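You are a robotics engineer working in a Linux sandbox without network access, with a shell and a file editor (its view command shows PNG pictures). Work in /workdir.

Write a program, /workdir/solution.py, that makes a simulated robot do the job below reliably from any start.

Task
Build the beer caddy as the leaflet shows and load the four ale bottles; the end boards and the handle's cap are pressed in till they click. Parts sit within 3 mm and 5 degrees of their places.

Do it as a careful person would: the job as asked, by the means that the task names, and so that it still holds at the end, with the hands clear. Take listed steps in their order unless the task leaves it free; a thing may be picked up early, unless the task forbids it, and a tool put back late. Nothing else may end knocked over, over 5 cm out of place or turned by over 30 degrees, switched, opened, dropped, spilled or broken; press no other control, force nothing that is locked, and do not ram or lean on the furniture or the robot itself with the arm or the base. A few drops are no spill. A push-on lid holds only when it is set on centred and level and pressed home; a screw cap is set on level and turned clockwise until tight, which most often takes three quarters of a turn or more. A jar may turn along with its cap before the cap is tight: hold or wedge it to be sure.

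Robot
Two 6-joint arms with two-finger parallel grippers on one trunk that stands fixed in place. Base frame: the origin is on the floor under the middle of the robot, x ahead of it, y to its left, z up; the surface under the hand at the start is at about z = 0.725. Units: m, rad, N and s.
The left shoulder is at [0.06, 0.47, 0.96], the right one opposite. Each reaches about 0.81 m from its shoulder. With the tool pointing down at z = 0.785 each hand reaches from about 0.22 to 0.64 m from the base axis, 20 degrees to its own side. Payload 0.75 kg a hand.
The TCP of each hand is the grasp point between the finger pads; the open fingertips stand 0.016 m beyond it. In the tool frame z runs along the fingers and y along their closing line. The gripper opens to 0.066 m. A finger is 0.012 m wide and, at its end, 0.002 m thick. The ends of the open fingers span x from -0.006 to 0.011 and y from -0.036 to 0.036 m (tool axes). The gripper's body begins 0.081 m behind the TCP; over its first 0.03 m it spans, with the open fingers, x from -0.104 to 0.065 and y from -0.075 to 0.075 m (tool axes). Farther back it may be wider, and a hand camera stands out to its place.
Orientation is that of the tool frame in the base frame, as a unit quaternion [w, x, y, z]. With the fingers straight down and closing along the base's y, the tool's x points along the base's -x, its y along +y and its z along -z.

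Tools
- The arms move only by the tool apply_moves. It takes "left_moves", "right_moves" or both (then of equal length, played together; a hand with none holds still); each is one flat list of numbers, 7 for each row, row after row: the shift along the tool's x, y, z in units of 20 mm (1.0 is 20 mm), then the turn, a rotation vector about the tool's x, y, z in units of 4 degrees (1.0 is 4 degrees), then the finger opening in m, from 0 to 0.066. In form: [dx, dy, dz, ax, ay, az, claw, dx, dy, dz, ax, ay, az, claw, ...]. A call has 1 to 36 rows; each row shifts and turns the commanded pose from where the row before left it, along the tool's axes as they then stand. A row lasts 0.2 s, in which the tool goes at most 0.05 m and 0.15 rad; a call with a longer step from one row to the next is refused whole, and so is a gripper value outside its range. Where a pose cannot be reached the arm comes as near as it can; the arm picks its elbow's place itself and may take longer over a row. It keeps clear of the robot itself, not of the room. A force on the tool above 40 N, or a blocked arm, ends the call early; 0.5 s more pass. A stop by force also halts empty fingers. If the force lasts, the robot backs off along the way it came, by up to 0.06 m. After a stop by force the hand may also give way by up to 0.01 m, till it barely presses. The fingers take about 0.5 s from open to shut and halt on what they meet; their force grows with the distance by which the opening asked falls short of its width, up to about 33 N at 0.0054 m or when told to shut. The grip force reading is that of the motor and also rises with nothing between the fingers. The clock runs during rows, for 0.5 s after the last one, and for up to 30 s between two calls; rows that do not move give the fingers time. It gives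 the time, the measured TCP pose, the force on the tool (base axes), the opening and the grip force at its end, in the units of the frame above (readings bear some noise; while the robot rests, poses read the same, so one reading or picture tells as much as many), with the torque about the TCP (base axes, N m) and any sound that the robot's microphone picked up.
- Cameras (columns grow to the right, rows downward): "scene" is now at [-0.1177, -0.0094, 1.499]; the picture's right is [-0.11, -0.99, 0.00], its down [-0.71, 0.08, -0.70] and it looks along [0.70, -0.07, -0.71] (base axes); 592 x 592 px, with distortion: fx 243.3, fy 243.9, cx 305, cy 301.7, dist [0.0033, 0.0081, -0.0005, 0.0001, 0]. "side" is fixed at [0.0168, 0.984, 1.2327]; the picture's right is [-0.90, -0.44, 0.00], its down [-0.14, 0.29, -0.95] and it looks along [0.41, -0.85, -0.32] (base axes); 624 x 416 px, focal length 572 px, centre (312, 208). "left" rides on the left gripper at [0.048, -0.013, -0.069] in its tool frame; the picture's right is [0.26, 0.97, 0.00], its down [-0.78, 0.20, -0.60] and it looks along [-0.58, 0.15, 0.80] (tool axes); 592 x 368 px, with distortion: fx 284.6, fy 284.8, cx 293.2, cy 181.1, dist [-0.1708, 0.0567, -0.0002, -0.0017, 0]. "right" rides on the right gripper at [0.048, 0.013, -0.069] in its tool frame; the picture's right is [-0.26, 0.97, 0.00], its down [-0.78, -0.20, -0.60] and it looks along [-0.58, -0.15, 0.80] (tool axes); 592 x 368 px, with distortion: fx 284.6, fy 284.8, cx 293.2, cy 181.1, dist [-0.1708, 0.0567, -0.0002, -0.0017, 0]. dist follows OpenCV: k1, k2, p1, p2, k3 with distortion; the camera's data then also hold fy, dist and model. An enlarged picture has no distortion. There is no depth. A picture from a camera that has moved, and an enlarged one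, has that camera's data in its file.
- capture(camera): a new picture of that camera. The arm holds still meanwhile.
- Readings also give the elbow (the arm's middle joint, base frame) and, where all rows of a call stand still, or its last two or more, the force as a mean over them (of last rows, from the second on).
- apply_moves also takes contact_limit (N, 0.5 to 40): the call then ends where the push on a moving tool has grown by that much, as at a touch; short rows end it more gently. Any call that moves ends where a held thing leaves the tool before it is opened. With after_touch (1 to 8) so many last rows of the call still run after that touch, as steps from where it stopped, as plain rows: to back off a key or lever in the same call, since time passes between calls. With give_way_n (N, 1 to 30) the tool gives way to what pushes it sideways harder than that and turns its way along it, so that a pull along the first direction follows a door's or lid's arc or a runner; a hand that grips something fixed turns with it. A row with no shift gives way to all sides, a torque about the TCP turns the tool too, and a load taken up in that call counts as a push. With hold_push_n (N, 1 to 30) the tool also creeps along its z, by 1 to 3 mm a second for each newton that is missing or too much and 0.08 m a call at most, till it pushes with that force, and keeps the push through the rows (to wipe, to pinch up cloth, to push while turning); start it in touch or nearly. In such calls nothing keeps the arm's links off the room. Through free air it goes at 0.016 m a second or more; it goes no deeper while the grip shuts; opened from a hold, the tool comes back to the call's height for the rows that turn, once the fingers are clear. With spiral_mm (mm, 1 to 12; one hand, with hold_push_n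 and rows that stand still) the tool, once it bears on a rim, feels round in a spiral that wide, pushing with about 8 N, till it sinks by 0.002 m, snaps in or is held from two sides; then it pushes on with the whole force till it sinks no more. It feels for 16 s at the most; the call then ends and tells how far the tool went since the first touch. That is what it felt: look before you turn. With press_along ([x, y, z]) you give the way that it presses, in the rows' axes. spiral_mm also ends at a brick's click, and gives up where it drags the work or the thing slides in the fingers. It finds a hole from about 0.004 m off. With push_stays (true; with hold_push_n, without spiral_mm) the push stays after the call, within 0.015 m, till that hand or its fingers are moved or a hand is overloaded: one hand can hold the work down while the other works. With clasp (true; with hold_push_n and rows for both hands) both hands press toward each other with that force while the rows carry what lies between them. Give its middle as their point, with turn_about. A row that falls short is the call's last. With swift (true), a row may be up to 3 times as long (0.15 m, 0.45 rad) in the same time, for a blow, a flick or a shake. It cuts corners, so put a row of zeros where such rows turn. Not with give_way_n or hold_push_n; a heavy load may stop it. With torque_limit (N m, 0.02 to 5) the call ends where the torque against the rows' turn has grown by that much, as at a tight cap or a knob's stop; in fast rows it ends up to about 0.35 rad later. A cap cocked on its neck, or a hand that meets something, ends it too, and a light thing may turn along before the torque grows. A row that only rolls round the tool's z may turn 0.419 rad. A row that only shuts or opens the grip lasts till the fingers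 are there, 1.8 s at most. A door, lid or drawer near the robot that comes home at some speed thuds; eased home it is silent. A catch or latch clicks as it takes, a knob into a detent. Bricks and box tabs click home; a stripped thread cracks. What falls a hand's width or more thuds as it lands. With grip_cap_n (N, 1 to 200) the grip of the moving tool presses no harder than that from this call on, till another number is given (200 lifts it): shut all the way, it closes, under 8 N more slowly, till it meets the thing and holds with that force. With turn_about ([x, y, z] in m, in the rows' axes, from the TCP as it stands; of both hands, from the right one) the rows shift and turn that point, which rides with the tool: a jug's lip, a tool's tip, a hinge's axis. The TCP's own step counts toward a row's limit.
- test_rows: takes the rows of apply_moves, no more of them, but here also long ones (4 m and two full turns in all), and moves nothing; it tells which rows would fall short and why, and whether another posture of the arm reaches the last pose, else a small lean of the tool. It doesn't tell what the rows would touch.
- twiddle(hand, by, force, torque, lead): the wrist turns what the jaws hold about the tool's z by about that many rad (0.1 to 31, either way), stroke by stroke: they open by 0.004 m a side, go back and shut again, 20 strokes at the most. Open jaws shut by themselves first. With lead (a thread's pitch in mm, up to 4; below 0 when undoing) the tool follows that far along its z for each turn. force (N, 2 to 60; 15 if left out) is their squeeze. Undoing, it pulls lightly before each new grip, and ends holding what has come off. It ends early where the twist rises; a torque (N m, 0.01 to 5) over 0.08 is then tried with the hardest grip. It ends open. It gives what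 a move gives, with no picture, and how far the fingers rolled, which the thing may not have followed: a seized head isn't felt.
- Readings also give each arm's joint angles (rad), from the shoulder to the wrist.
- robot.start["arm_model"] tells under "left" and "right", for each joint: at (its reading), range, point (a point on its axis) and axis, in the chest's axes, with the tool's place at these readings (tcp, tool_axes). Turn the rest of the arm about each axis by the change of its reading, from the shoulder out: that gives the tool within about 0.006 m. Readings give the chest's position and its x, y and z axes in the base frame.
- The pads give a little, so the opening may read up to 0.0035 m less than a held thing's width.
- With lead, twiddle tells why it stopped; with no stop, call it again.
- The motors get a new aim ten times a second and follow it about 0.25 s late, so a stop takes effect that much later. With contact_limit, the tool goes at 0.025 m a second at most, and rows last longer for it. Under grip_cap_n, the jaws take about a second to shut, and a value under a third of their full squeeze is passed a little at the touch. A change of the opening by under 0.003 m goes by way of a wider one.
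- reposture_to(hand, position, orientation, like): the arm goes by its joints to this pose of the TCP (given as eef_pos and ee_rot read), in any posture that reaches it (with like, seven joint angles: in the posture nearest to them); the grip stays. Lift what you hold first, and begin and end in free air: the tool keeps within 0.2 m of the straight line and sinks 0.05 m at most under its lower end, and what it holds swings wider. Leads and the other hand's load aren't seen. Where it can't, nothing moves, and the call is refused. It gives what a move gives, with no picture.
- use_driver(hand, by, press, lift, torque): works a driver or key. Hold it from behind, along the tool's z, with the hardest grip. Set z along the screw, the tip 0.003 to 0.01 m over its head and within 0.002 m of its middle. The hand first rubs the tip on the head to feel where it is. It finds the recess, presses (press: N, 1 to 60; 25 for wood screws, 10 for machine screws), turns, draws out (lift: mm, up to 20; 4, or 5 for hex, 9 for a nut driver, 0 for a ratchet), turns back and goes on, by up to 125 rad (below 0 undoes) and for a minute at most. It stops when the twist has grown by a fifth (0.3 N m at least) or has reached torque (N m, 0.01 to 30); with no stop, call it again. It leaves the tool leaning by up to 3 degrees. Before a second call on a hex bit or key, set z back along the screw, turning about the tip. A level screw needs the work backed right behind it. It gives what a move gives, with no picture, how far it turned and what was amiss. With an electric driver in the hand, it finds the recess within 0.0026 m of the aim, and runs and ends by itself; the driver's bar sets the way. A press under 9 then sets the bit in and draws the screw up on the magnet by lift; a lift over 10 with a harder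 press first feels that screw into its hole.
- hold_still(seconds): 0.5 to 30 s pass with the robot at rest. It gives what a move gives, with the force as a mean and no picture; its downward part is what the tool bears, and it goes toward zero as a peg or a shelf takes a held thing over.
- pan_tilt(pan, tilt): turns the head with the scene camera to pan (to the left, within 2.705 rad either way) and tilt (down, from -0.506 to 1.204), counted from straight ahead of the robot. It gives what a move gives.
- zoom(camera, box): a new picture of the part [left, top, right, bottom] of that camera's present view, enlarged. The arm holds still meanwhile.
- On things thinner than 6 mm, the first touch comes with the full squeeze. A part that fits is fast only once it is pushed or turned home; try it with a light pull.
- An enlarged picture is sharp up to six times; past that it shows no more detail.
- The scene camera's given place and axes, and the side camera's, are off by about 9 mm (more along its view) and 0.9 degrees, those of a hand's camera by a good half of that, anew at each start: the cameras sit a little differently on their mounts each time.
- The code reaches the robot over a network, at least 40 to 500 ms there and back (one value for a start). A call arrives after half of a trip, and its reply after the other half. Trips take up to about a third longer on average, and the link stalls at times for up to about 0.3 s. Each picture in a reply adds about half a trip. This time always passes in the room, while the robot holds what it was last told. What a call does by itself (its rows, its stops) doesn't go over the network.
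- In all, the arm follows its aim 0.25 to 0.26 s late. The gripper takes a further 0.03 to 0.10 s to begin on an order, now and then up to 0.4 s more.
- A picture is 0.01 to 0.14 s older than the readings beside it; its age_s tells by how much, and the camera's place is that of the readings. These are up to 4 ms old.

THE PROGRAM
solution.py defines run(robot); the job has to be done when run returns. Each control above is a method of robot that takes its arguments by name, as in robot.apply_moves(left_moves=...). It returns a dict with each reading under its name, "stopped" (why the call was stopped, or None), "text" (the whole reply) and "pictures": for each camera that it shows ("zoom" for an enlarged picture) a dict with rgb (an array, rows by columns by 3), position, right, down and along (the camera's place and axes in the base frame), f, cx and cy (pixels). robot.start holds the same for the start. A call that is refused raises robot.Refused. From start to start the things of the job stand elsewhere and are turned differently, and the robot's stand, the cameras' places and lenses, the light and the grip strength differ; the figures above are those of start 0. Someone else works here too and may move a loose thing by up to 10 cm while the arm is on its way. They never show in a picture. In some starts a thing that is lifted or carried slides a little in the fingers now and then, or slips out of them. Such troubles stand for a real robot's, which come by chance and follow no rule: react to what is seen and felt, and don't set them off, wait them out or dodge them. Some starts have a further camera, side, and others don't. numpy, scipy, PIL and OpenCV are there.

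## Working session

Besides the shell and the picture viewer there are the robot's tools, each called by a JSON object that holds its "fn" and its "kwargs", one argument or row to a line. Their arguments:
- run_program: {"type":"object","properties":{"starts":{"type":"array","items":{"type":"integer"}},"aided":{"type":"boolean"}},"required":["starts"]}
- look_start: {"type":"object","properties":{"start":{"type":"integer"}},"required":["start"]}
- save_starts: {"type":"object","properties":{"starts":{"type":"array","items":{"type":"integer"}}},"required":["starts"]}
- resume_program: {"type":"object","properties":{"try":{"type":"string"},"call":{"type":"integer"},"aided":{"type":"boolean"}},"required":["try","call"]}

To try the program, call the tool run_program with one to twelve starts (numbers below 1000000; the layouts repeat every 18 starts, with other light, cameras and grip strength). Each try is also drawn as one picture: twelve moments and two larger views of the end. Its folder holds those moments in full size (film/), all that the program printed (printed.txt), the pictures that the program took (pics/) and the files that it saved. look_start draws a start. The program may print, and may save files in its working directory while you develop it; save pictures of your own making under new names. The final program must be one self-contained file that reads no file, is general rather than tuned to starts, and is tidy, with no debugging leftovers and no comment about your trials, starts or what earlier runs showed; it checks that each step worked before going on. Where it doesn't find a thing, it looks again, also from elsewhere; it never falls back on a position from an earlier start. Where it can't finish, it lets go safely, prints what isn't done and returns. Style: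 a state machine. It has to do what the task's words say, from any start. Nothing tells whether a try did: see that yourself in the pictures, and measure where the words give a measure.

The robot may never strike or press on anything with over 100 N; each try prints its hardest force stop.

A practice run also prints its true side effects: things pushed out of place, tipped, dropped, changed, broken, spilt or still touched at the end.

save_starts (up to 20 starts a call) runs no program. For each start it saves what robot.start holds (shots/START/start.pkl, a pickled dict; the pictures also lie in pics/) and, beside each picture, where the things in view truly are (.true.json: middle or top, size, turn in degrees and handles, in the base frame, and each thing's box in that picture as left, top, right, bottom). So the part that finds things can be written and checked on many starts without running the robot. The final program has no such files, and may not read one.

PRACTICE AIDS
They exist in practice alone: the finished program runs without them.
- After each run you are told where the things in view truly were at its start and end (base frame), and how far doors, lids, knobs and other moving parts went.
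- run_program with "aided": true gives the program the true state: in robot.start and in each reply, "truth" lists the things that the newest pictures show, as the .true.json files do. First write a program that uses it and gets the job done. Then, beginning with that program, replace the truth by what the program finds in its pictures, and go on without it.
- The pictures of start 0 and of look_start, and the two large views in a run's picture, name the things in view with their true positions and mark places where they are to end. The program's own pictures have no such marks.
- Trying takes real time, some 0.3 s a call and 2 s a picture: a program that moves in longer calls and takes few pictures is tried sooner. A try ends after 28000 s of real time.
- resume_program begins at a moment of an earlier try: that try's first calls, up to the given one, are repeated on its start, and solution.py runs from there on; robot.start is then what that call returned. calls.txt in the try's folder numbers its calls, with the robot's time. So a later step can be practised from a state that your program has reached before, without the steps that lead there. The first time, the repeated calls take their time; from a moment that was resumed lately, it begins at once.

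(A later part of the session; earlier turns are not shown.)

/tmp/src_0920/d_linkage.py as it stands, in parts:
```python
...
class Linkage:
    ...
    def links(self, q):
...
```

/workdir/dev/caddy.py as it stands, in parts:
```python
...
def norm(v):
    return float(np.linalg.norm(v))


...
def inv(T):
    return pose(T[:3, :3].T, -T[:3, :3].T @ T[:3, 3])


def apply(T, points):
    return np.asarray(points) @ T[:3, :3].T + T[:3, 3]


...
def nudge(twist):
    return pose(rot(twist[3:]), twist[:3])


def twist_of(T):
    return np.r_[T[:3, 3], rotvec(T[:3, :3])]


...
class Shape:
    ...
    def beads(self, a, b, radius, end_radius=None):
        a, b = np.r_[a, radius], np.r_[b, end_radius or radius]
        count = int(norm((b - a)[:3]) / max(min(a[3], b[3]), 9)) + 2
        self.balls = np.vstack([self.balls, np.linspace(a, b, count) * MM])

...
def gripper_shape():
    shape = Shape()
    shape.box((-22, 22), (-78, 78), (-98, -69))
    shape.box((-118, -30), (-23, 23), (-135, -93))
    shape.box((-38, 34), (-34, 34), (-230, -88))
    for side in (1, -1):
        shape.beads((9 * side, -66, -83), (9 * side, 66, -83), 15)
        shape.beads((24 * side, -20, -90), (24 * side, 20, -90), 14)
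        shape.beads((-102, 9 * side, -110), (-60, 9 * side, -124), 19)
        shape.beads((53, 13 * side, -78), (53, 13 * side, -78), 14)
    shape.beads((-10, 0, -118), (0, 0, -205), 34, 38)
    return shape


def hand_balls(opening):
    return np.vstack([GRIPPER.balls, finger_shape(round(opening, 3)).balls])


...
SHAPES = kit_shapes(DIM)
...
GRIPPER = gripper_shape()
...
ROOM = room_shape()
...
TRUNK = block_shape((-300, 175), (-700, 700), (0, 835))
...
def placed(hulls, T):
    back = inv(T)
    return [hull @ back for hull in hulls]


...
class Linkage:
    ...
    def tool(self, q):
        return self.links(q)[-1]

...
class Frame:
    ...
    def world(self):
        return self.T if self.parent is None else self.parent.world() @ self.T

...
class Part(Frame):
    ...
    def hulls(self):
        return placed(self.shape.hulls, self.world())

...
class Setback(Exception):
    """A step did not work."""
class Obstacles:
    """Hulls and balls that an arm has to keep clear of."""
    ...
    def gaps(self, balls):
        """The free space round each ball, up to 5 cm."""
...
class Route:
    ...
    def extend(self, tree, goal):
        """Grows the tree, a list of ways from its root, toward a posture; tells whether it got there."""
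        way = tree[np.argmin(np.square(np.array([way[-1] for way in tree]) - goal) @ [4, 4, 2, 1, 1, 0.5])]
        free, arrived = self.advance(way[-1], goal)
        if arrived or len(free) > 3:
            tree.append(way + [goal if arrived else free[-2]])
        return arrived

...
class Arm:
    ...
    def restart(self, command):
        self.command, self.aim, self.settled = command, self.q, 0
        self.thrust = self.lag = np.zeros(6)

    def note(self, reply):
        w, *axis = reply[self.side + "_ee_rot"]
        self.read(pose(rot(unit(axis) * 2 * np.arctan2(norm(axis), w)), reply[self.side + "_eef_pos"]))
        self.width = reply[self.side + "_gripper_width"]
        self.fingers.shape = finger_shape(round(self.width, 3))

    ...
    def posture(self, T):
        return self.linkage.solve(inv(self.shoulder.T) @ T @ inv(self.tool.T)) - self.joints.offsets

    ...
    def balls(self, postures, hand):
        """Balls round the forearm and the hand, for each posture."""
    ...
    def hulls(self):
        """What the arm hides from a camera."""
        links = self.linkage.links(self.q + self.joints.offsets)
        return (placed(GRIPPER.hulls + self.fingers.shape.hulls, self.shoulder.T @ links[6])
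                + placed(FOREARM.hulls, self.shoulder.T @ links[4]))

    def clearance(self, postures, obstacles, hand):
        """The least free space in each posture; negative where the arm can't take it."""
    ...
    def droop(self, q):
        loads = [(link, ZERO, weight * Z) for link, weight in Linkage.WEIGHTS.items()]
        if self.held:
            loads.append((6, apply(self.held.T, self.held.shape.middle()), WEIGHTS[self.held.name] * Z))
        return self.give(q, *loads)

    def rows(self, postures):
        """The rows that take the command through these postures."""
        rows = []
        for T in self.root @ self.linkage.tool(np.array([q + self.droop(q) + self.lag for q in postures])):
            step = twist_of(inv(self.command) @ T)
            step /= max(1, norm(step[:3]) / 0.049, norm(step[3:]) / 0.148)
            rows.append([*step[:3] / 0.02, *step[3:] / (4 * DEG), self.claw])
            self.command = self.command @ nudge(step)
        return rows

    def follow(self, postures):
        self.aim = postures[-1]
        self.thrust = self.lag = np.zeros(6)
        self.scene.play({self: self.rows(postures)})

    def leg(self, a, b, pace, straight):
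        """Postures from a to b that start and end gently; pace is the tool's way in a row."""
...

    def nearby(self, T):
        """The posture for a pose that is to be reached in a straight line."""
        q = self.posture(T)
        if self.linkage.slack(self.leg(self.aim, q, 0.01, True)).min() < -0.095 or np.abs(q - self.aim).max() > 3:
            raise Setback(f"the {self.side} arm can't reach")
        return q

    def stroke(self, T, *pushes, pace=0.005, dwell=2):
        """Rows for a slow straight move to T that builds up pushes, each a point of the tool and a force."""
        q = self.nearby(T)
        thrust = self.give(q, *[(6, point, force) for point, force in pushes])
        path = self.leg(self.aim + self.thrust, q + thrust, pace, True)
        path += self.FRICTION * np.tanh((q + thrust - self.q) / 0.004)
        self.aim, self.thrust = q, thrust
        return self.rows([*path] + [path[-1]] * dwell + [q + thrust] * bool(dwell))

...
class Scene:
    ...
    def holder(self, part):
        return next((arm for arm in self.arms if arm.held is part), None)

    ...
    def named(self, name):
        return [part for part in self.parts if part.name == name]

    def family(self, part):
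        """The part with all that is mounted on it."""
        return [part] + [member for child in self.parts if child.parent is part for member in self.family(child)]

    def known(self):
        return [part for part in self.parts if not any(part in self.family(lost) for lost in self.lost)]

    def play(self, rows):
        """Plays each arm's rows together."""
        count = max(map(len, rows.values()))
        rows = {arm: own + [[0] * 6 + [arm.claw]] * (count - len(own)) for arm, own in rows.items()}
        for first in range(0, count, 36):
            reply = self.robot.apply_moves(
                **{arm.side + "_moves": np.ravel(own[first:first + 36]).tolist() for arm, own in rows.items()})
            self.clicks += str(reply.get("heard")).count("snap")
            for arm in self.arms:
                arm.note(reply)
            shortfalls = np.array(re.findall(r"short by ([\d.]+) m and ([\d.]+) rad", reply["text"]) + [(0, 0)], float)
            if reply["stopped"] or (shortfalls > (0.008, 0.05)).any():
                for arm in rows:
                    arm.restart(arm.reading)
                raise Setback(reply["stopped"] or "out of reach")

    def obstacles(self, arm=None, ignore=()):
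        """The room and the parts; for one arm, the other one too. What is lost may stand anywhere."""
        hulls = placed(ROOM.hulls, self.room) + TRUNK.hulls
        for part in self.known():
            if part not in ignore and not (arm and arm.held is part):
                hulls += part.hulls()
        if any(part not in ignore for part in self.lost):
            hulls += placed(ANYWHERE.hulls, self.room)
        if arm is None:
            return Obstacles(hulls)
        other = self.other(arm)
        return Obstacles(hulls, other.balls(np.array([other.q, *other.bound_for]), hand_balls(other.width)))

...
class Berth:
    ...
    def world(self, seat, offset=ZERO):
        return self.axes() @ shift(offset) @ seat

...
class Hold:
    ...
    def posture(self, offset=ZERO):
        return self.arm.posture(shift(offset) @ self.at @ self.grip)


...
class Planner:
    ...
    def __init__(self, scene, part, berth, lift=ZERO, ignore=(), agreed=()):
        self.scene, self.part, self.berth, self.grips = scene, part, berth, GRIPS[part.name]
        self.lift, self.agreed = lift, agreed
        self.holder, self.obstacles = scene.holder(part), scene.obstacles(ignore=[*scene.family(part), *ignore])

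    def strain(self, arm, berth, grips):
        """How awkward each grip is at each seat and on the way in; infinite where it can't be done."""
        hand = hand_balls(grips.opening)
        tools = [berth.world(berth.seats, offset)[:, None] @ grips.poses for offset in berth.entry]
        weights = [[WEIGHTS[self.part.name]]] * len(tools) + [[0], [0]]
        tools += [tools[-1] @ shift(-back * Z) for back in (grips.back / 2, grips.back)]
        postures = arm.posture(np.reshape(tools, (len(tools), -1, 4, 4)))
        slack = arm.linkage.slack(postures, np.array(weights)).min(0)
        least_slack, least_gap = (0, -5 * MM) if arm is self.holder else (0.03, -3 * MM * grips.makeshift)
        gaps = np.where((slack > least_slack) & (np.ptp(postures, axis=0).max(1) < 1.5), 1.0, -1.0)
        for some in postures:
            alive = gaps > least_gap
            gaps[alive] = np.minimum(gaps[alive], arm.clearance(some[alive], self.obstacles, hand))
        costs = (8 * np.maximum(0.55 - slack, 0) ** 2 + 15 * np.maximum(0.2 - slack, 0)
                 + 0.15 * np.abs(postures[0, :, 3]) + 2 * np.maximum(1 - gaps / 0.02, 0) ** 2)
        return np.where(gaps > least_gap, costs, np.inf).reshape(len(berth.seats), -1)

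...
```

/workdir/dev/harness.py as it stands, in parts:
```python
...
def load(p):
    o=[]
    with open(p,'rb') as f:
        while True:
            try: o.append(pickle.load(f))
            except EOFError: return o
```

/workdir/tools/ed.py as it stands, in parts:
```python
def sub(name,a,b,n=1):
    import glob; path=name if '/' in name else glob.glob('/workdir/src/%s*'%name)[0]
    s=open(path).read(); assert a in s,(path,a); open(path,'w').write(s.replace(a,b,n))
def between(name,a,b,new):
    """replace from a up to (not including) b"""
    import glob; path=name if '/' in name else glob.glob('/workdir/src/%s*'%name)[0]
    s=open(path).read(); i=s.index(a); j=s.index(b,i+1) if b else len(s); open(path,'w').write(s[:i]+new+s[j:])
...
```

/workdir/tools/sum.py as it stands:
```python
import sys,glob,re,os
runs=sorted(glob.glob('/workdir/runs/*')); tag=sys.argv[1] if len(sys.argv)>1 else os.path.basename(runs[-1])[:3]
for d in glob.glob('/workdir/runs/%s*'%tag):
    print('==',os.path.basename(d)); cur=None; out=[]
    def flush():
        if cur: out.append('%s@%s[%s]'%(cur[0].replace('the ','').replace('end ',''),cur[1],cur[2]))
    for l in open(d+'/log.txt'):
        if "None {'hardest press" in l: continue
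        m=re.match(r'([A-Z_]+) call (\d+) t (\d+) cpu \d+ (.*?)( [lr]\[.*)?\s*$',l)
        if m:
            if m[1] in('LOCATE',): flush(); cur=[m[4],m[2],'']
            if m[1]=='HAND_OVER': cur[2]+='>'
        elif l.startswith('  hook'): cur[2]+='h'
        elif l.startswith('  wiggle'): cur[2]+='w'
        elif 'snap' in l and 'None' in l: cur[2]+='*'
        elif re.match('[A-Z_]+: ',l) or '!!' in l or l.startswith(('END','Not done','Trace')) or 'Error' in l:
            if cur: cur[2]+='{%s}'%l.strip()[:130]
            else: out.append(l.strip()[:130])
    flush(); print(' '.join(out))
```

```bash
cd /workdir/dev; cat > a_.py <<'E'
from harness import *
import glob
d='/workdir/runs/045_start99'
L={l[0]:l for l in load(d+'/log.pkl')}
for n in (366,374,375,402):
    J=pickle.load(open(d+'/state_%d.pkl'%n,'rb')); S=J.scene; T=J.transfer; a=S.right
    print(n,J.state,'cost',T.cost,[ (b.T[:2,3]*1e3).round() for b in S.named('bottle')])
    h=T.holds[-1]; tool=T.berth.world(T.seat)@h.grip
    bott=Obstacles(sum([b.hulls() for b in S.named('bottle')],[]))
    g=bott.gaps(a.balls(a.posture(tool)[None],hand_balls(.03)))[0]
    print('  tool z',tool[:3,2],'x',tool[:3,0],'gap',g.min()*1e3,g.argmin(),'cap axis in tool',inv(h.grip)[:3,2], T.part.T[:3,2] if T.arm else '')
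    if n==402:
        for c in (375,381,385,391,392,395,399,402,404):
            a.note(L[c][3]); b=a.balls(a.q[None],hand_balls(.03)); g=bott.gaps(b)[0]
            print(c,'z',a.tool.world()[:3,2],'p',a.tool.world()[:3,3]*1e3,'gap %.1f'%(g.min()*1e3),g.argmin(),apply(inv(a.tool.world()),b[0,g.argmin(),:3])*1e3)
E
python3 a_.py
```

```text
366 State.GRASP cost 4.759981597389934 [array([ 521., -101.]), array([ 434., -141.]), array([ 538., -217.]), array([ 383., -217.])]
  tool z [-0.01  0.94 -0.34] x [ 0.   -0.34 -0.94] gap 0.18386602401733454 9 cap axis in tool [ 0.34  0.   -0.94] 
374 State.CARRY cost 4.017330970584487 [array([ 521., -101.]), array([ 434., -141.]), array([ 538., -217.]), array([ 383., -217.])]
  tool z [-0.    0.94 -0.33] x [ 0.   -0.33 -0.94] gap -1.0048294067382808 10 cap axis in tool [ 0.33 -0.01 -0.94] [ 0.33 -0.01 -0.94]
375 State.FIT cost 4.017330970584487 [array([ 521., -101.]), array([ 434., -141.]), array([ 538., -217.]), array([ 383., -217.])]
  tool z [-0.    0.94 -0.33] x [ 0.   -0.33 -0.94] gap -1.0535860061645503 10 cap axis in tool [ 0.33 -0.01 -0.94] [ 0.33 -0.01 -0.94]
402 State.RELEASE cost 4.017330970584487 [array([ 521., -101.]), array([ 434., -142.]), array([ 538., -217.]), array([ 383., -217.])]
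  tool z [-0.01  0.94 -0.33] x [ 0.   -0.33 -0.94] gap -1.206412315368652 9 cap axis in tool [ 0.33 -0.01 -0.94] [ 0.27  0.05 -0.96]
375 z [-0.    0.95 -0.33] p [359.63 -95.55 930.51] gap 2.9 47 [ 53.13 -13.16 -77.99]
381 z [ 0.01  0.88 -0.48] p [361.43 -78.93 929.89] gap 15.9 47 [ 53.09 -13.11 -77.99]
385 z [-0.11  0.92 -0.38] p [361.29 -78.41 929.  ] gap 5.2 9 [  9.08 -66.1  -82.99]
391 z [-0.11  0.93 -0.35] p [359.93 -68.32 927.62] gap 1.7 9 [  9.07 -66.09 -82.99]
392 z [-0.09  0.99 -0.15] p [368.72 -67.27 951.47] gap 8.4 8 [   0.05   -0.09 -199.76]
395 z [-0.06  0.97 -0.25] p [362.89 -63.53 936.63] gap 4.3 10 [  9.04 -51.39 -82.99]
399 z [-0.04  0.97 -0.25] p [371.02 -58.98 936.37] gap 3.7 11 [  9.04 -36.72 -83.  ]
402 z [-0.05  0.97 -0.25] p [368.06 -57.66 936.29] gap 3.7 11 [  9.04 -36.72 -83.  ]
404 z [-0.06  0.96 -0.27] p [363.35 -94.66 934.64] gap 4.1 47 [ 53.03 -13.04 -78.  ]
```

```bash
cd /workdir/dev; cat > gaps.py <<'E'
"""least gap of hand body/forearm to things other than the caddy and the part, per state"""
from harness import *
import glob
for d in sum([sorted(glob.glob('/workdir/runs/%s*'%t)) for t in sys.argv[2:]],[]):
    L={l[0]:l for l in load(d+'/log.pkl')}
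    ns=sorted(int(re.findall(r'state_(\d+)',f)[0]) for f in glob.glob(d+'/state_*.pkl')); out=[]
    for n,m in zip(ns,ns[1:]):
        try: J=pickle.load(open(d+'/state_%d.pkl'%n,'rb'))
        except Exception as e: out.append('x'); break
        S=J.scene; T=J.transfer
        if J.state.name not in('FIT','RELEASE','GRASP') : continue
        for p in S.parts: p.shape=SHAPES[p.name]
        things={'room':placed(ROOM.hulls,S.room),'trunk':TRUNK.hulls}
        for p in S.known():
            if p is not T.part: things.setdefault('caddy' if p in S.family(J.base) else p.name,[]).extend(p.hulls())
        best=(1,)
        for c in range(n+1,m+1):
            if L[c][1]!='apply_moves': continue
            for a in S.arms:
                if a.side+'_moves' not in L[c][2]: continue
                a.note(L[c][3]); b=a.balls(a.q[None],GRIPPER.balls)
                for k,h in things.items():
                    g=Obstacles(h).gaps(b)[0]; best=min(best,(g.min(),k,c,g.argmin(),a.side[0]))
        if best[0]<float(sys.argv[1])*1e-3: out.append('%s %s:%s %.0f %s@%d#%d'%(J.state.name[0],T.part.name,best[4],best[0]*1e3,*best[1:4]))
    print(os.path.basename(d),'; '.join(out))
E
python3 gaps.py 13 042 043 044 045; grep -l "leant" /workdir/runs/*/log.txt
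```

```text
042_start76 F cap:r 6 trunk@102#23; F cap:r 2 bottle@417#47; F bottle:r 11 caddy@704#9
042_start79 F slat:r 11 caddy@243#29
042_start86 F cap:r 10 bottle@79#29; F slat:r 6 caddy@289#29; F slat:l 10 caddy@355#29
042_start87 
043_start75 
043_start77 
043_start81 
043_start84 
044_start90 
044_start93 G board:l 10 room@92#38; G board:l 6 room@163#8; G cap:r 7 bottle@452#9; F cap:r -1 bottle@472#9; R cap:r 2 bottle@478#9
044_start95 G board:l 9 room@160#18; G slat:l 10 caddy@327#23
044_start96 F slat:l 12 caddy@260#42; R slat:l 7 caddy@265#38; G slat:l 9 caddy@275#43; G cap:r 8 bottle@433#44
045_start100 G cap:r 8 bottle@401#38; F cap:r -1 bottle@424#23
045_start102 G slat:l 3 caddy@290#43; G cap:r 11 bottle@386#38; F cap:r 1 bottle@410#44; R cap:r 1 bottle@411#44
045_start103 G cap:r 9 trunk@65#43; F cap:r 9 bottle@73#9; R cap:r 9 bottle@75#9; G slat:l 10 room@234#47; F slat:r 12 caddy@282#39; R slat:r 5 caddy@287#29; G cap:r 6 bottle@422#18; F cap:r 13 bottle@441#47
045_start99 G cap:r 5 trunk@370#23; F cap:r 1 bottle@391#9; R cap:r 4 bottle@403#11; G bottle:r 11 caddy@417#29; G bottle:r 13 bottle@434#38; F bottle:r 12 caddy@474#38
/workdir/runs/040_start50/log.txt
/workdir/runs/040_start65/log.txt
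/workdir/runs/045_start99/log.txt
```

```bash
cd /workdir/dev; cat > a_.py <<'E'
from harness import *
d='/workdir/runs/045_start99'
L={l[0]:l for l in load(d+'/log.pkl')}
J=pickle.load(open(d+'/state_402.pkl','rb')); S=J.scene; a=S.right; b=S.named('bottle')[3]
rim=apply(b.world(),[(.013*np.cos(t),.013*np.sin(t),.2065) for t in np.arange(24)*np.pi/12])
for c in (375,385,391,392,395,399,402,404):
    a.note(L[c][3]); p=apply(inv(a.tool.world()),rim); r=np.hypot(*p[:,:2].T); i=r.argmin()
    l=a.linkage.links(a.q+a.joints.offsets)
    print(c,p[i]*1e3,r[i]*1e3,apply(inv(a.shoulder.T@l[4]),rim[i])*1e3)
E
python3 a_.py; grep -h -B3 "leant" /workdir/runs/040_start50/log.txt /workdir/runs/040_start65/log.txt | cut -c1-170 | head -14; cat ../src/d_linkage.py
```

```text
375 [  36.19  -13.31 -106.84] 38.56559263734461 [ 56.44 -15.    81.82]
385 [  45.99   -4.47 -119.19] 46.20396145561502 [ 49.87 -33.68  70.67]
391 [  44.19   -4.03 -130.71] 44.373677874913106 [ 40.92 -31.15  63.89]
392 [  40.2     0.52 -133.46] 40.206920540558066 [ 47.69 -25.26  55.63]
395 [  41.47   -4.2  -137.21] 41.68698335434265 [ 36.21 -24.92  60.93]
399 [  41.5    -1.85 -140.23] 41.54325895987572 [ 33.53 -26.7   58.55]
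402 [  42.13   -3.43 -141.6 ] 42.27146720651952 [ 31.79 -26.24  58.86]
404 [  33.6    -5.65 -107.06] 34.06667319823658 [ 67.56 -18.87  69.49]
      see 460 side base ok 0.91/1599/z1 moved 0.1 mm 0.0 deg
      see 460 side cap ok 0.80/74/z0 moved 0.0 mm 0.2 deg
  watch 460 off [  1.1 -37.4   6.8] rot [ 1.5 -0.9 -0.1] doubt [0.1 0.2 0.2] caddy [452.3 -93.9] -1.1
   !! call 462 t 1055.5 None {'the right wrist leant on something, up to 5 N': ''}
--
      see 465 side base ok 0.91/1603/z1 moved 0.1 mm 0.0 deg
      see 465 side cap ok 0.65/58/z1 0.79/56/z2 moved 2.7 mm 3.0 deg
  watch 465 off [  1.3 -19.7   0.9] rot [-10.7  -0.1  -2.3] doubt [0.6 0.9 0.8] caddy [452.3 -93.9] -1.1
   !! call 466 t 1061.2 None {'the right wrist leant on something, up to 5 N': ''}
--
      see 469 side base ok 0.91/1603/z1 moved 0.1 mm 0.0 deg
      see 469 side cap ok 0.69/63/z2 0.73/63/z1 0.74/61/z1 moved 1.2 mm 1.4 deg
  watch 469 off [ -1.5 -23.8   3. ] rot [-9.5 -0.1  1.9] doubt [0.6 0.8 0.8] caddy [452.3 -94. ] -1.1
   !! call 470 t 1067.4 None {'the right wrist leant on something, up to 5 N': ''}
# ---------------------------------------------------------------- the arm's linkage

class Linkage:
    """Kinematics of one arm from its shoulder, for one or many postures at a time."""

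    AXES = (2, 1, 1, 2, 1, 2)
    WEIGHTS = {2: 6.2, 3: 5.9, 6: 2.1}
    STRENGTH = 9.55

    def __init__(self, model):
        at, limits, points, axes = (np.delete(model[key], 2, 0) for key in ("at", "range", "point", "axis"))
        upper, fore, hand = points[2] - points[1], points[4] - points[2], model["tcp"] - points[4]
        self.shoulder = points[1]
        self.lengths = (0, norm(upper), norm(fore), 0, 0, norm(hand))
        self.signs = np.where(np.array(self.AXES) == 2, axes[0][2], 1)
        bend = np.arctan2(upper @ np.cross(axes[1], Z), upper[2]) - at[1]
        self.bends = np.array([0, bend, -bend, 0, 0, 0])
        self.low, self.high = limits[:, 0] + 0.08, limits[:, 1] - 0.08
        self.high[1], self.low[2], self.low[4] = limits[1, 1], bend + 0.18, 0.2

    def links(self, q):
        angles = q * self.signs + self.bends
        frames = [np.eye(4)]
        for joint, (axis, length) in enumerate(zip(self.AXES, self.lengths)):
            a, b = (axis + 1) % 3, (axis + 2) % 3
            hinge = np.zeros(angles.shape[:-1] + (4, 4)) + np.eye(4)
            hinge[..., a, a] = hinge[..., b, b] = np.cos(angles[..., joint])
            hinge[..., b, a] = np.sin(angles[..., joint])
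            hinge[..., a, b] = -hinge[..., b, a]
            hinge[..., :3, 3] = length * hinge[..., :3, 2]
            frames.append(frames[-1] @ hinge)
        return frames

    def tool(self, q):
        return self.links(q)[-1]

    def jacobian(self, q):
        """The tool's twist, in its own frame, for a turn of each joint."""
        frames = self.links(q)
        back = inv(frames[-1])
        return np.array([adjoint(back @ T)[:, 3 + axis] for T, axis in zip(frames, self.AXES)]).T * self.signs

    def solve(self, T):
        """The posture for a tool pose; beyond the reach the elbow comes out straight."""
        _, upper, fore, _, _, hand = self.lengths
        x, y, z = np.moveaxis(T[..., :3, 3] - hand * T[..., :3, 2], -1, 0)
        cosine = (x * x + y * y + z * z - upper ** 2 - fore ** 2) / (2 * upper * fore)
        elbow = np.arccos(np.clip(cosine, -1, 1))
        lift = np.arctan2(np.hypot(x, y), z) - np.arctan2(fore * np.sin(elbow), upper + fore * np.cos(elbow))
        angles = np.stack([np.arctan2(y, x), lift, elbow, 0 * x, 0 * x, 0 * x], -1)
        forearm = self.tool((angles - self.bends) * self.signs)
        R = np.swapaxes(forearm[..., :3, :3], -1, -2) @ T[..., :3, :3]
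        angles[..., 3] = np.arctan2(R[..., 1, 2], R[..., 0, 2])
        angles[..., 4] = np.arccos(np.clip(R[..., 2, 2], -1, 1))
        angles[..., 5] = np.arctan2(R[..., 2, 1], -R[..., 2, 0])
        return (angles - self.bends) * self.signs

    def slack(self, q, weight=0):
        """How far a posture keeps from the joints' limits and from the most that the shoulder can lift."""
        upper, fore = q[..., 1] + self.bends[1], q[..., 1] + q[..., 2]
        hand = np.cos(q[..., 4]) * np.sin(fore) + np.sin(q[..., 4]) * np.cos(q[..., 3]) * np.cos(fore)
        reaches = np.cumsum(np.stack([np.sin(upper), np.sin(fore), hand], -1) * np.take(self.lengths, (1, 2, 5)), -1)
        torque = reaches @ [*self.WEIGHTS.values()] + weight * reaches[..., 2]
        return np.minimum(np.minimum(q - self.low, self.high - q).min(-1), (self.STRENGTH - torque) / 3)
```

```bash
cd /workdir; for t in 040 041 042 044 045; do python3 tools/sum.py $t | grep -o "==.*\|handle's cap@[0-9]*\[[^]{]*" | tr '\n' ' '; echo; done; cat tools/ed.py; cat dev/off.py; cat tools/dry.sh; grep -n "\.rows(\|\.command\|\.play(" src/h_search.py src/e_belief.py dev/inject.py dev/drop.py
```

```text
== 040_start52 == 040_start63 == 040_start51 == 040_start65 == 040_start40 == 040_start56 == 040_start44 == 040_start50 handle's cap@442[ 
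== 041_start70 handle's cap@364[h* == 041_start74 handle's cap@354[h* == 041_start83 == 041_start62 handle's cap@357[ handle's cap@383[hw* 
== 042_start79 handle's cap@362[ handle's cap@390[ == 042_start87 handle's cap@366[h* == 042_start76 handle's cap@359[ handle's cap@382[h* == 042_start86 handle's cap@420[h* 
== 044_start96 handle's cap@424[h* == 044_start93 handle's cap@417[ handle's cap@444[hw* == 044_start95 == 044_start90 
== 045_start102 handle's cap@377[h* == 045_start99 handle's cap@334[ handle's cap@362[ == 045_start100 handle's cap@390[h* == 045_start103 handle's cap@411[h* 
def sub(name,a,b,n=1):
    import glob; path=name if '/' in name else glob.glob('/workdir/src/%s*'%name)[0]
    s=open(path).read(); assert a in s,(path,a); open(path,'w').write(s.replace(a,b,n))
def between(name,a,b,new):
    """replace from a up to (not including) b"""
    import glob; path=name if '/' in name else glob.glob('/workdir/src/%s*'%name)[0]
    s=open(path).read(); i=s.index(a); j=s.index(b,i+1) if b else len(s); open(path,'w').write(s[:i]+new+s[j:])
import atexit,os; atexit.register(lambda:os.system('python3 /workdir/tools/build.py'))
"""dry run of the planning on a perfect fake robot"""
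from harness import *
import lay
def populate(S,things,o,spread=spread_of(1,.1)):
    S.parts=[]; S.lost=[]
    for k,T in truth_objs(things):
        if k=='handle': T=T@shift(-.004*Z)
        p=S.add(k,None,T,spread)
        if k=='rack':
            if T[0,0]<0: p.T=T@turn(np.pi*Z)
    S.room=shift((.31+o[0],S.named('rack')[0].T[1,3],BENCH_Z))
class Fake:
    Refused=KeyError
    def __init__(s,n): s.start=pickle.load(open(f'/workdir/shots/{n}/start.pkl','rb')); s.t=0
def play(S,rows):
    S.robot.t+=max(map(len,rows.values()))*.2+1
    for a in rows:
        a.read(a.root@a.linkage.tool(a.aim)); a.width=a.claw or a.grips.width; a.fingers.shape=finger_shape(round(a.width,3))
def why(P,arm,berth,grips):
    hand=hand_balls(grips.opening); grips=grips.poses
    tools=[berth.world(berth.seats,o)[:,None]@grips for o in berth.entry]; tools+=[tools[-1]@shift(-b*Z) for b in (.02,.04)]
    q=arm.posture(np.reshape(tools,(len(tools),-1,4,4))); sl=arm.linkage.slack(q); ok=(sl.min(0)>.03)&(np.ptp(q,axis=0).max(1)<1.5)
    s='%s n=%d slack ok per step %s all %d best %.2f'%(arm.side,len(ok),(sl>.03).sum(1),ok.sum(),sl.min(0).max())
    if ok.any():
        g=np.array([arm.clearance(x[ok],P.obstacles,hand) for x in q]); s+=' gaps max %s joint %.1f n %d'%((g.max(1)*1e3).round(1),g.min(0).max()*1e3,(g.min(0)>0).sum())
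    return s
def explain(P,G):
    print('   no plan for',P.part.name,P.part.middle(),'->',P.berth.world(P.berth.seats[0])[:3,3],'held' if P.holder else '')
    for a in P.scene.arms:
        if not P.holder: print('    take',why(P,a,Berth(None,P.part.world()@SYMMETRIES[P.part.name],[P.lift,ZERO]),G))
        print('    put ',why(P,a,P.berth,P.grips))
_find=Route.find
def find(R):
    t=time.process_time(); r=_find(R); t=time.process_time()-t
    if r is None or t>1.5 or len(r)>130: print('    route',r and len(r),'%.1fs'%t,R.arm.side,*R.ends,*[R.arm.pose_at(q)[:3,3] for q in R.ends],R.tight.min(1)*1e3+3)
    return r
Route.find=find
if __name__=='__main__':
  Search.run=lambda *a:0; Transfer.has_clicked=lambda T:T.CLICKS and J.state is State.CHECK
  Scene.play=play; Scene.look=lambda S,c,*p:np.ones(len(p),bool); Scene.snap=lambda *a:None; Belief.fit=lambda *a:1
  def fit(T):
      if T.host: T.post_lookout()
      if T.part.name=='cap' and T.host: T.prop=Prop(T.scene,T.scene.named('handle')[0])
      for e in T.berth.entry[1:]: T.arm.glide(T.arm.bringing(T.berth.world(T.seat,e)))
  for c in [Transfer]+Transfer.__subclasses__(): c.fit=fit
  _best=Planner.best
  def best(P,*a):
      p=_best(P,*a); P.scene.last=p
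      if not p and os.environ.get('V'): explain(P,*a)
      return p
  Planner.best=best
  for s in map(int,sys.argv[1:]):
    J=Job(Fake(s)); S=J.scene; populate(S,lay.things(s),lay.stand(s)); J.base,=S.named('base'); J.state=State.CALIBRATE; J.rack,=S.named('rack'); J.brink.T=S.room.copy(); print('== layout',s,lay.stand(s)); t0=time.process_time(); t1=t0
    for a in S.arms: a.retire()
    while J.state is not State.DONE and J.setbacks<2:
        st=J.state; J.step(); T=J.transfer
        if st is State.CHOOSE and J.state is State.LOCATE and T.host and T.part.name in os.environ.get('FLAT',''):
            p=T.part; m=p.middle(); sg=np.random.choice((1,-1))
            if p.name=='slat': p.T=shift(-.003*Z)@turn(sg*np.pi/2*Y,m)@p.T
            if p.name=='board': p.T=shift(.05*Z)@turn(-np.pi/2*Y,p.T[:3,3])@p.T
            if p.name=='cap': p.T=shift(.006*Z)@turn(np.random.uniform(0,6.3)*Z,m)@turn(np.pi/2*Y,m)@p.T
            if T.title=='the front right bottle': p.T=shift(.03*Z)@turn(-np.pi/2*Y,p.T[:3,3])@p.T
        if st is State.HOIST: line='  hoisted %s %s'%(T.title,T.arm and T.part.tilt())
        if st is State.HAND_OVER: line+=' handed'
        if J.state is State.GRASP:
            f=lambda h:'%s%s z%s'%(h.arm.side[0],(h.grip[:3,3]*1e3).round().astype(int),h.grip[:3,2].round(1))
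            line='  %s %s cost %.1f'%(T.title or 'aside '+T.part.name+str(T.seat[:2,3]),' > '.join(map(f,T.holds)),S.last.cost)
        if st is State.CHECK: print(line,'cpu %.0f'%(time.process_time()-t1)); t1=time.process_time()
    print('  sim',round(S.robot.t),'cpu',round(time.process_time()-t0),len(J.finished))
#!/bin/bash
cd /workdir/dev; (python3 off.py $1 > /tmp/o1.txt 2>&1 &  python3 off.py $2 > /tmp/o2.txt 2>&1; wait); cat /tmp/o1.txt /tmp/o2.txt | grep -E "^==|^[A-Z_]+:|sim|bottle.*>|route|Trace|Error|Not done|aside" | cut -c1-150 | awk '/^==/{printf "\n"} {printf "%s |", $0}' | sed 's/ [rl]\[[^]]*\] z\[[^]]*\]//g; s/  */ /g; s/route None \([0-9.]*s [a-z]*\)[^|]*/route None \1/g'; echo
dev/drop.py:6:    k=int(rng.integers(8,len(P)-2) if late else rng.integers(1,7)); P=P[:k+3]; rows=arm.rows(P); arm.aim=P[-1]
dev/drop.py:8:    J.scene.play({arm:rows}); print('   DROP',T.part.name,'row',k,'from',(T.origin[:3,3]*1e3).round(),'at',((arm.pose_at(P[k])@T.part.T)[:3,3]*1e3).round()); arm.grip(0)
```

```bash
cd /workdir/tools; cp -r ../src /tmp/src_1100; cat > e.py <<'E'
from ed import *
sub('b',"    shape.beads((-10, 0, -118), (0, 0, -205), 34, 38)\n","    shape.beads((-10, 0, -118), (-5, 0, -130), 34, 38)\n    shape.beads((0, 0, -145), (0, 0, -195), 43)\n")
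between('f',"    def rows(self, postures):","    def follow(",'''    def rows(self, postures):
        """The commands, each a pose and an opening, that take the arm through these postures."""
        leading = np.array([q + self.droop(q) + self.lag for q in postures])
        return [(T, self.claw) for T in self.root @ self.linkage.tool(leading)]

    def moves(self, rows):
        """The rows as steps from the last command, in the form that the robot takes."""
        moves = []
        for T, claw in rows:
            step = twist_of(inv(self.command) @ T)
            step /= max(1, norm(step[:3]) / 0.049, norm(step[3:]) / 0.148)
            moves += np.r_[step[:3] / 0.02, step[3:] / (4 * DEG), claw].tolist()
            self.command = self.command @ nudge(step)
        return moves

''')
between('f',"    def nearby(self, T):","    def stroke(",'''    def nearby(self, T):
        """The posture for a pose that is to be reached in a straight line, where only the fingers may touch."""
        q = self.posture(T)
        obstacles = self.scene.obstacles(ignore=[self.held, *self.scene.lost])
        now, then = obstacles.gaps(self.balls(np.array([self.aim, q]), GRIPPER.balls)).min(1)
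        slack = self.linkage.slack(self.leg(self.aim, q, 0.01, True)).min()
        if slack < -0.095 or np.abs(q - self.aim).max() > 3 or then < min(now, 0) - 6 * MM:
            self.restart(self.command)
            raise Setback(f"the {self.side} arm can't get there")
        return q

''')
sub('g',"own + [[0] * 6 + [arm.claw]] * (count - len(own))","own + own[-1:] * (count - len(own))")
sub('g','np.ravel(own[first:first + 36]).tolist()','arm.moves(own[first:first + 36])')
between('g',"    def obstacles(self","        if any(part not in ignore",'''    def obstacles(self, arm=None, ignore=(), leeway=0):
        """The room and the parts, with leeway round loose bottles; for one arm, the other one too.

        What is lost may stand anywhere.
        """
        hulls = placed(ROOM.hulls, self.room) + TRUNK.hulls
        for part in self.known():
            if part not in ignore and not (arm and arm.held is part):
                margin = leeway if part.name == "bottle" and part.parent is None else 0
                hulls += [hull - (0, 0, 0, margin) for hull in part.hulls()]
''')
sub('i',"""        self.lift, self.agreed = lift, agreed
        self.holder, self.obstacles = scene.holder(part), scene.obstacles(ignore=[*scene.family(part), *ignore])
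""","""        self.lift, self.agreed, self.holder = lift, agreed, scene.holder(part)
        self.obstacles, self.surroundings = (scene.obstacles(ignore=[*scene.family(part), *ignore], leeway=leeway)
                                             for leeway in (0, 0.006 if self.holder else 0.014))
""")
sub('i',"""        for some in postures:
            alive = gaps > least_gap
            gaps[alive] = np.minimum(gaps[alive], arm.clearance(some[alive], self.obstacles, hand))
""","""        obstacles = self.surroundings if berth.host else self.obstacles
        for some in postures:
            alive = gaps > least_gap
            gaps[alive] = np.minimum(gaps[alive], arm.clearance(some[alive], obstacles, hand))
""")
E
PYTHONPATH=. python3 e.py; cat ../dev/drop.py | head -12; cat ../dev/inject.py; cd ..; sed -i 's/Scene.look=lambda S,c,\*p:/Scene.look=lambda S,c,*p,**k:/' dev/off.py; time tools/dry.sh "0 1 2 3 4 5 6 7 8" "9 10 11 12 13 14 15 16 17"
```

```text
"""practice: drops parts on the way and takes pictures of where they land"""
from live import *
def drop(J,T,rng,late):
    arm=T.arm; goal=T.holds[1].at if len(T.holds)>1 else T.berth.gate(T.seat)
    P=Route(arm,(arm.aim,arm.posture(arm.bringing(goal))),J.scene.obstacles(arm),arm.hand(),arm.held).find()
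    k=int(rng.integers(8,len(P)-2) if late else rng.integers(1,7)); P=P[:k+3]; rows=arm.rows(P); arm.aim=P[-1]
    for r in rows[k:]: r[6]=arm.width+.01
    J.scene.play({arm:rows}); print('   DROP',T.part.name,'row',k,'from',(T.origin[:3,3]*1e3).round(),'at',((arm.pose_at(P[k])@T.part.T)[:3,3]*1e3).round()); arm.grip(0)
def collect(robot):
    J=Job(Rec(robot)); S=J.scene; R=Rec.cur; rng=np.random.default_rng()
    while J.state is not State.CHOOSE: J.step()
    J.base.relabel(J.station)
"""practice: the whole job, with parts dropped on purpose to exercise the recovery"""
from drop import *
def inject(table):
    todo=dict(table.get(int(re.findall(r'start(\d+)',os.getcwd())[0]),{}))
    def patch(name):
        f=getattr(Job,name)
        def g(J):
            T=J.transfer; how=todo.pop(T.title and T.title[4:],None)
            if not how: return f(J)
            arm=T.arm
            if how=='early': drop(J,T,np.random.default_rng(),False)
            else:
                if T.part.name=='bottle':
                    P=shift((J.scene.room[0,3]+.15-.1*how,J.station[1,3]-.21,BENCH_Z+.035))@pose(T.part.world()[:3,:3]); arm.travel(arm.bringing(P)); arm.glide(arm.bringing(shift(-.033*Z)@P)); arm.glide(arm.bringing(shift((.085*how,-.02,-.042))@P))
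                else: arm.glide(turn(how*DEG*Y,T.part.middle())@arm.pose_at(arm.aim))
                arm.grip(arm.width+.02); arm.glide(shift(.05*Z)@arm.pose_at(arm.aim)); arm.grip(0)
            print('   LANDED',[(c['centre'],c['yaw'],c['tilt']) for c in Rec.cur.truth if T.part.name in c['name'].split()[-1:]])
            raise Setback('injected drop')
        setattr(Job,name,g)
    patch('carry'); patch('hand_over')
_l=Salvage.likeliest
def lk(Q,m):
    G=_l(Q,m); Q.G=[(apply(T,m[0].shape.middle())*1e3).round().astype(int).tolist()+[int(np.arccos(np.clip(T[2,2],-1,1))/DEG),int(s*100)] for T,s in G]; return G
Salvage.likeliest=lk

== layout 0 [0. 0.] | sim 870 cpu 20 11 |
== layout 1 [-0.05 -0.05] | aside cap[ 0.29 -0.22] cost 3.8 cpu 2 | aside bottle[ 0.55 -0.16] cost 0.5 cpu 1 | sim 956 cpu 21 11 |
== layout 2 [0. 0.] | aside bottle[ 0.59 -0.22] cost 1.1 cpu 2 | sim 879 cpu 18 11 |
== layout 3 [-0.05 0.05] | aside bottle[ 0.55 -0.16] cost 0.7 cpu 2 | sim 884 cpu 14 11 |
== layout 4 [-0.1 0.15] | aside bottle[ 0.49 -0.09] cost 0.8 cpu 3 | aside cap[ 0.24 -0.1 ] cost 3.5 cpu 1 | aside bottle[ 0.49 -0.01] cost 2.3 cpu 2 | sim 956 cpu 26 11 |
== layout 5 [-0.05 0.05] | aside bottle[ 0.55 -0.26] cost 0.5 cpu 4 | aside bottle[ 0.46 -0.29] cost 0.4 cpu 1 | sim 896 cpu 19 11 |
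== layout 6 [-0.05 0. ] | aside bottle[ 0.55 -0.29] cost 0.5 cpu 4 | aside bottle[ 0.55 -0.19] cost 0.5 cpu 1 | sim 901 cpu 22 11 |
== layout 7 [0. 0.] | route None 3.0s left| aside bottle[ 0.59 -0.11] cost 1.9 cpu 1 | sim 914 cpu 23 11 |
== layout 8 [-0.05 -0.05] | aside bottle[ 0.55 -0.39] cost 0.5 cpu 3 | aside bottle[ 0.55 -0.19] cost 0.5 cpu 2 | sim 995 cpu 23 11 |
== layout 9 [-0.05 0.1 ] | aside bottle[ 0.46 -0.19] cost 0.4 cpu 1 | sim 826 cpu 17 11 |
== layout 10 [-0.05 0.05] | aside bottle[ 0.55 -0.24] cost 0.5 cpu 2 | aside bottle[ 0.55 -0.14] cost 0.7 cpu 0 | sim 889 cpu 14 11 |
== layout 11 [0. 0.1] | aside bottle[ 0.35 -0.15] cost 0.4 cpu 2 | aside bottle[ 0.49 -0.19] cost 0.4 cpu 1 | the back left bottle > cost 5.7 handed cpu 6 | sim 953 cpu 20 11 |
== layout 12 [-0.05 0. ] | aside bottle[ 0.47 -0.32] cost 0.4 cpu 3 | aside bottle[ 0.55 -0.12] cost 0.8 cpu 1 | sim 919 cpu 19 11 |
== layout 13 [ 0. -0.05] | aside cap[ 0.34 -0.26] cost 3.6 cpu 3 | sim 915 cpu 26 11 |
== layout 14 [ 0.05 -0.05] | aside cap[ 0.39 -0.27] cost 3.8 cpu 2 | aside bottle[ 0.65 -0.17] cost 3.2 cpu 5 | sim 978 cpu 29 11 |
== layout 15 [0. 0.1] | aside bottle[ 0.59 -0.14] cost 1.5 cpu 3 | aside bottle[ 0.52 -0.15] cost 0.7 cpu 0 | aside cap[ 0.34 -0.14] cost 3.6 cpu 1 | the back left bottle > cost 6.2 handed cpu 4 | sim 998 cpu 19 11 |
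== layout 16 [0. 0.15] | route None 4.3s right| route None 4.0s right| aside bottle[ 0.57 -0.15] > cost 6.4 handed cpu 16 | aside cap[ 0.34 -0.05] cost 3.9 cpu 1 | aside bottle[ 0.47 -0.16] cost 0.4 cpu 1 | the back right bottle > cost 6.8 handed cpu 7 | the front left bottle > cost 5.9 handed cpu 3 | sim 1140 cpu 38 11 |
== layout 17 [-0.1 0. ] | aside cap[ 0.24 -0.22] cost 3.5 cpu 2 | aside bottle[ 0.42 -0.28] cost 0.5 cpu 1 | sim 863 cpu 18 11 |
real	3m59.938s
user	6m24.772s
sys	0m3.969s
```

```bash
cd /workdir; sed -i 's/    for r in rows\[k:\]: r\[6\]=arm.width+.01/    rows[k:]=[(r[0],arm.width+.01) for r in rows[k:]]/' dev/drop.py; cat src/a_math.py src/c_picture.py
```

```text
"""Builds the beer caddy as the leaflet shows and loads the four ale bottles.

The arms' readings are too coarse for the fits of this kit, so the program keeps one Kalman filter
over the errors of the arms, the places of the cameras and the poses of all parts, and feeds it by
fitting the parts' edges to pictures. A state machine on top follows the leaflet's steps.
"""
import contextlib
import dataclasses
import enum
import functools
import itertools
import re
import time

import cv2
import numpy as np
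from scipy.spatial import ConvexHull, cKDTree
from scipy.spatial.distance import cdist
from scipy.spatial.transform import Rotation

MM = 0.001
DEG = np.pi / 180
X, Y, Z = np.eye(3)
ZERO = np.zeros(3)
BENCH_Z = 0.725
OPEN = 0.066


# ---------------------------------------------------------------- geometry

def unit(v):
    v = np.asarray(v, float)
    return v / np.maximum(np.linalg.norm(v, axis=-1, keepdims=True), 1e-12)


def norm(v):
    return float(np.linalg.norm(v))


def skew(v):
    return np.array([[0, -v[2], v[1]], [v[2], 0, -v[0]], [-v[1], v[0], 0]])


def rot(vector):
    return cv2.Rodrigues(np.array(vector, float))[0]


def rotvec(R):
    sine = np.array([R[2, 1] - R[1, 2], R[0, 2] - R[2, 0], R[1, 0] - R[0, 1]]) / 2
    if norm(sine) < 1e-3 and np.trace(R) > 0:
        return sine
    return cv2.Rodrigues(np.ascontiguousarray(R))[0].ravel()


def pose(R=None, at=(0, 0, 0)):
    T = np.eye(4)
    T[:3, 3] = at
    if R is not None:
        T[:3, :3] = R
    return T


def shift(by):
    return pose(None, by)


def turn(vector, about=(0, 0, 0)):
    R = rot(vector)
    return pose(R, about - R @ about)


def inv(T):
    return pose(T[:3, :3].T, -T[:3, :3].T @ T[:3, 3])


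def apply(T, points):
    return np.asarray(points) @ T[:3, :3].T + T[:3, 3]


def apply_each(poses, points):
    return points @ poses[:, :3, :3].swapaxes(1, 2) + poses[:, None, :3, 3]


def poses_of(rotations, places):
    poses = np.tile(np.eye(4), (len(places), 1, 1))
    poses[:, :3, :3], poses[:, :3, 3] = rotations, places
    return poses


def moved(balls, T):
    return np.c_[apply(T, balls[:, :3]), balls[:, 3]]


def ball_gap(a, b):
    return (cdist(a[:, :3], b[:, :3]) - a[:, 3:] - b[:, 3]).min()


def turns(count):
    """Evenly spaced turns about z."""
    return np.array([turn(2 * np.pi * k / count * Z) for k in range(count)])


def nudge(twist):
    return pose(rot(twist[3:]), twist[:3])


def twist_of(T):
    return np.r_[T[:3, 3], rotvec(T[:3, :3])]


def spread_of(mm, degrees):
    return np.r_[np.broadcast_to(mm, 3) * MM, np.broadcast_to(degrees, 3) * DEG]


def adjoint(T):
    A = np.zeros((6, 6))
    A[:3, :3] = A[3:, 3:] = T[:3, :3]
    A[:3, 3:] = skew(T[:3, 3]) @ T[:3, :3]
    return A


def blend(A, B, share):
    R = A[:3, :3] @ rot(share * rotvec(A[:3, :3].T @ B[:3, :3]))
    return pose(R, A[:3, 3] + share * (B[:3, 3] - A[:3, 3]))


def ramp(steps):
    """Shares of a way, of 1 / steps each at most, that start and end gently."""
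    count = int(np.ceil(steps)) + 2
    speeds = np.minimum(np.minimum(np.arange(count), np.arange(count)[::-1]) + 1, 3)
    return np.cumsum(speeds) / speeds.sum()


def angle_between(A, B):
    return norm(rotvec(A[:3, :3].T @ B[:3, :3]))


def frame(axes, at):
    u, _, vt = np.linalg.svd(np.array(axes, float).T)
    return pose(u @ vt, at)


def lens_pose(picture):
    return frame([picture["right"], picture["down"], picture["along"]], picture["position"])


# ---------------------------------------------------------------- pictures

class Lens:
    """A pinhole camera."""

    def __init__(self, data, enlarged=1):
        self.f = data["f"] * enlarged
        self.centre = np.array([data["cx"], data["cy"]]) * enlarged - 0.5
        self.size = np.array(np.shape(data["rgb"])[1::-1]) * enlarged

    def project(self, points):
        return self.f * points[..., :2] / np.maximum(points[..., 2:], 1e-3) + self.centre

    def shows(self, points):
        pixels = self.project(points)
        return (points[..., 2] > 0.02) & ((pixels > 4) & (pixels < self.size - 5)).all(-1)


class Picture(Lens):
    """An undistorted picture and its edges."""

    BINS = 12

    def __init__(self, data, camera=None):
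        super().__init__(data)
        self.camera, self.rgb = camera, np.ascontiguousarray(data["rgb"], np.uint8)
        self.log = np.log(cv2.GaussianBlur(self.rgb.astype(np.float32), (0, 0), 0.8) + 25)
        self._distances = None

    def edge_distance(self, pixels, normals):
        """How far each pixel lies from the nearest edge that runs the same way."""
        if self._distances is None:
            smooth = cv2.GaussianBlur(self.log, (0, 0), 0.7)
            gx, gy = (cv2.Sobel(smooth, cv2.CV_32F, *way) * 1250 for way in ((1, 0), (0, 1)))
            edges = cv2.Canny(gx.astype(np.int16), gy.astype(np.int16), 170, 350, L2gradient=True)
            twice = np.arctan2(2 * (gx * gy).sum(2), (gx * gx - gy * gy).sum(2))
            self._distances = np.array([cv2.distanceTransform(np.uint8(
                (edges == 0) | (np.cos(twice - 2 * np.pi * k / self.BINS) < 0.83)), cv2.DIST_L2, 3)
                for k in range(self.BINS)])
        way = np.rint(np.arctan2(normals[..., 1], normals[..., 0]) * self.BINS / np.pi).astype(int)
        cell = np.clip(np.rint(pixels).astype(int), 0, self.size - 1)
        return self._distances[way % self.BINS, cell[..., 1], cell[..., 0]]

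    def match(self, pixels, normals, spread):
        """For each pixel the offset along its normal to the likeliest edge, and that edge's weight."""
        steps = np.arange(-int(3 * spread) - 4, int(3 * spread) + 5)
        across = pixels[:, None] + steps[:, None] * normals[:, None]
        along = normals[:, None, ::-1] * [-1, 1]
        profile = sum(cv2.remap(self.log, np.float32(across + k * along), None, cv2.INTER_LINEAR,
                                borderMode=cv2.BORDER_REPLICATE) for k in range(-2, 3)) / 5
        slope = np.sqrt(((profile[:, 2:] - profile[:, :-2]) ** 2).mean(2)) / 2
        before, here, after = slope[:, :-2], slope[:, 1:-1], slope[:, 2:]
        peak = (here > before) & (here >= after) & (here > 0.008)
        offset = steps[2:-2] + peak * (before - after) / np.minimum(before - 2 * here + after, -1e-9) / 2
        merit = peak * np.minimum(here, 0.08) * np.exp(-0.5 * (offset / spread) ** 2)
        best = np.arange(len(pixels)), merit.argmax(1)
        return offset[best], peak[best] * np.clip((here[best] - 0.008) / 0.022, 0, 1)


class Outline:
    """The visible edge samples of some parts in a picture, and how they move with each part."""

    def __init__(self, picture, shapes, poses, hulls):
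        columns = []
        for index, (shape, T) in enumerate(zip(shapes, poses)):
            points, tangents, features, facing = shape.samples(inv(T)[:3, 3])
            keep = facing & picture.shows(apply(T, points))
            if keep.any() and hulls:
                keep[keep] = ~hidden(hulls, np.zeros(3), apply(T, points[keep]))
            columns.append((points[keep], tangents[keep], features[keep] + 1000 * index,
                            np.full(keep.sum(), index), np.flatnonzero(keep)))
        self.points, self.tangents, features, self.owner, self.rows = map(np.concatenate, zip(*columns))
        self.feature = np.unique(features, return_inverse=True)[1]
        self.picture = picture
        self.move(poses)
        a, b = cKDTree(self.pixels).query_pairs(4.5, output_type="ndarray").T
        crowded = np.abs(((self.pixels[a] - self.pixels[b]) * self.normals[a]).sum(1)) > 0.7
        self.apart = np.ones(len(self))
        self.apart[np.r_[a[crowded], b[crowded]]] = 0.15

    def __len__(self):
        return len(self.points)

    def move(self, poses):
        T = np.array(poses)[self.owner]
        R = T[:, :3, :3]
        seen = np.einsum("nij,nj->ni", R, self.points) + T[:, :3, 3]
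        self.scale = self.picture.f / np.maximum(seen[:, 2], 0.01)
        self.pixels = self.picture.project(seen)
        slide = (R[:, :2] - (seen[:, :2] / seen[:, 2:])[..., None] * R[:, 2:]) * self.scale[:, None, None]
        along = np.einsum("nij,nj->ni", slide, self.tangents)
        self.length = np.minimum(np.linalg.norm(along, axis=1) / self.scale * 1.5, 1)
        self.normals = unit(along)[:, ::-1] * [-1, 1]
        flow = np.zeros((len(self), 2, len(poses), 6))
        flow[np.arange(len(self)), :, self.owner] = np.concatenate(
            [slide, np.cross(self.points[:, None], slide)], 2)
        self.flow = flow.reshape(len(self), 2, 6 * len(poses))
        self.slope = np.einsum("ni,nij->nj", self.normals, self.flow)

    def information(self, weights, offsets):
        """Normal equations of the offsets; all samples of one edge share a small bias."""
        weights = weights * self.length / 0.5 ** 2
        rows = np.c_[self.slope, offsets]
        bias = np.hypot(0.1 * MM * self.scale, 0.15)
        shared = np.zeros((self.feature.max() + 1, rows.shape[1]))
        np.add.at(shared, self.feature, rows * (weights * bias)[:, None])
        shared /= np.sqrt(1 + np.bincount(self.feature, weights * bias ** 2))[:, None]
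        normal = rows.T @ (rows * weights[:, None]) - shared.T @ shared
        return normal[:-1, :-1], normal[:-1, -1]
```

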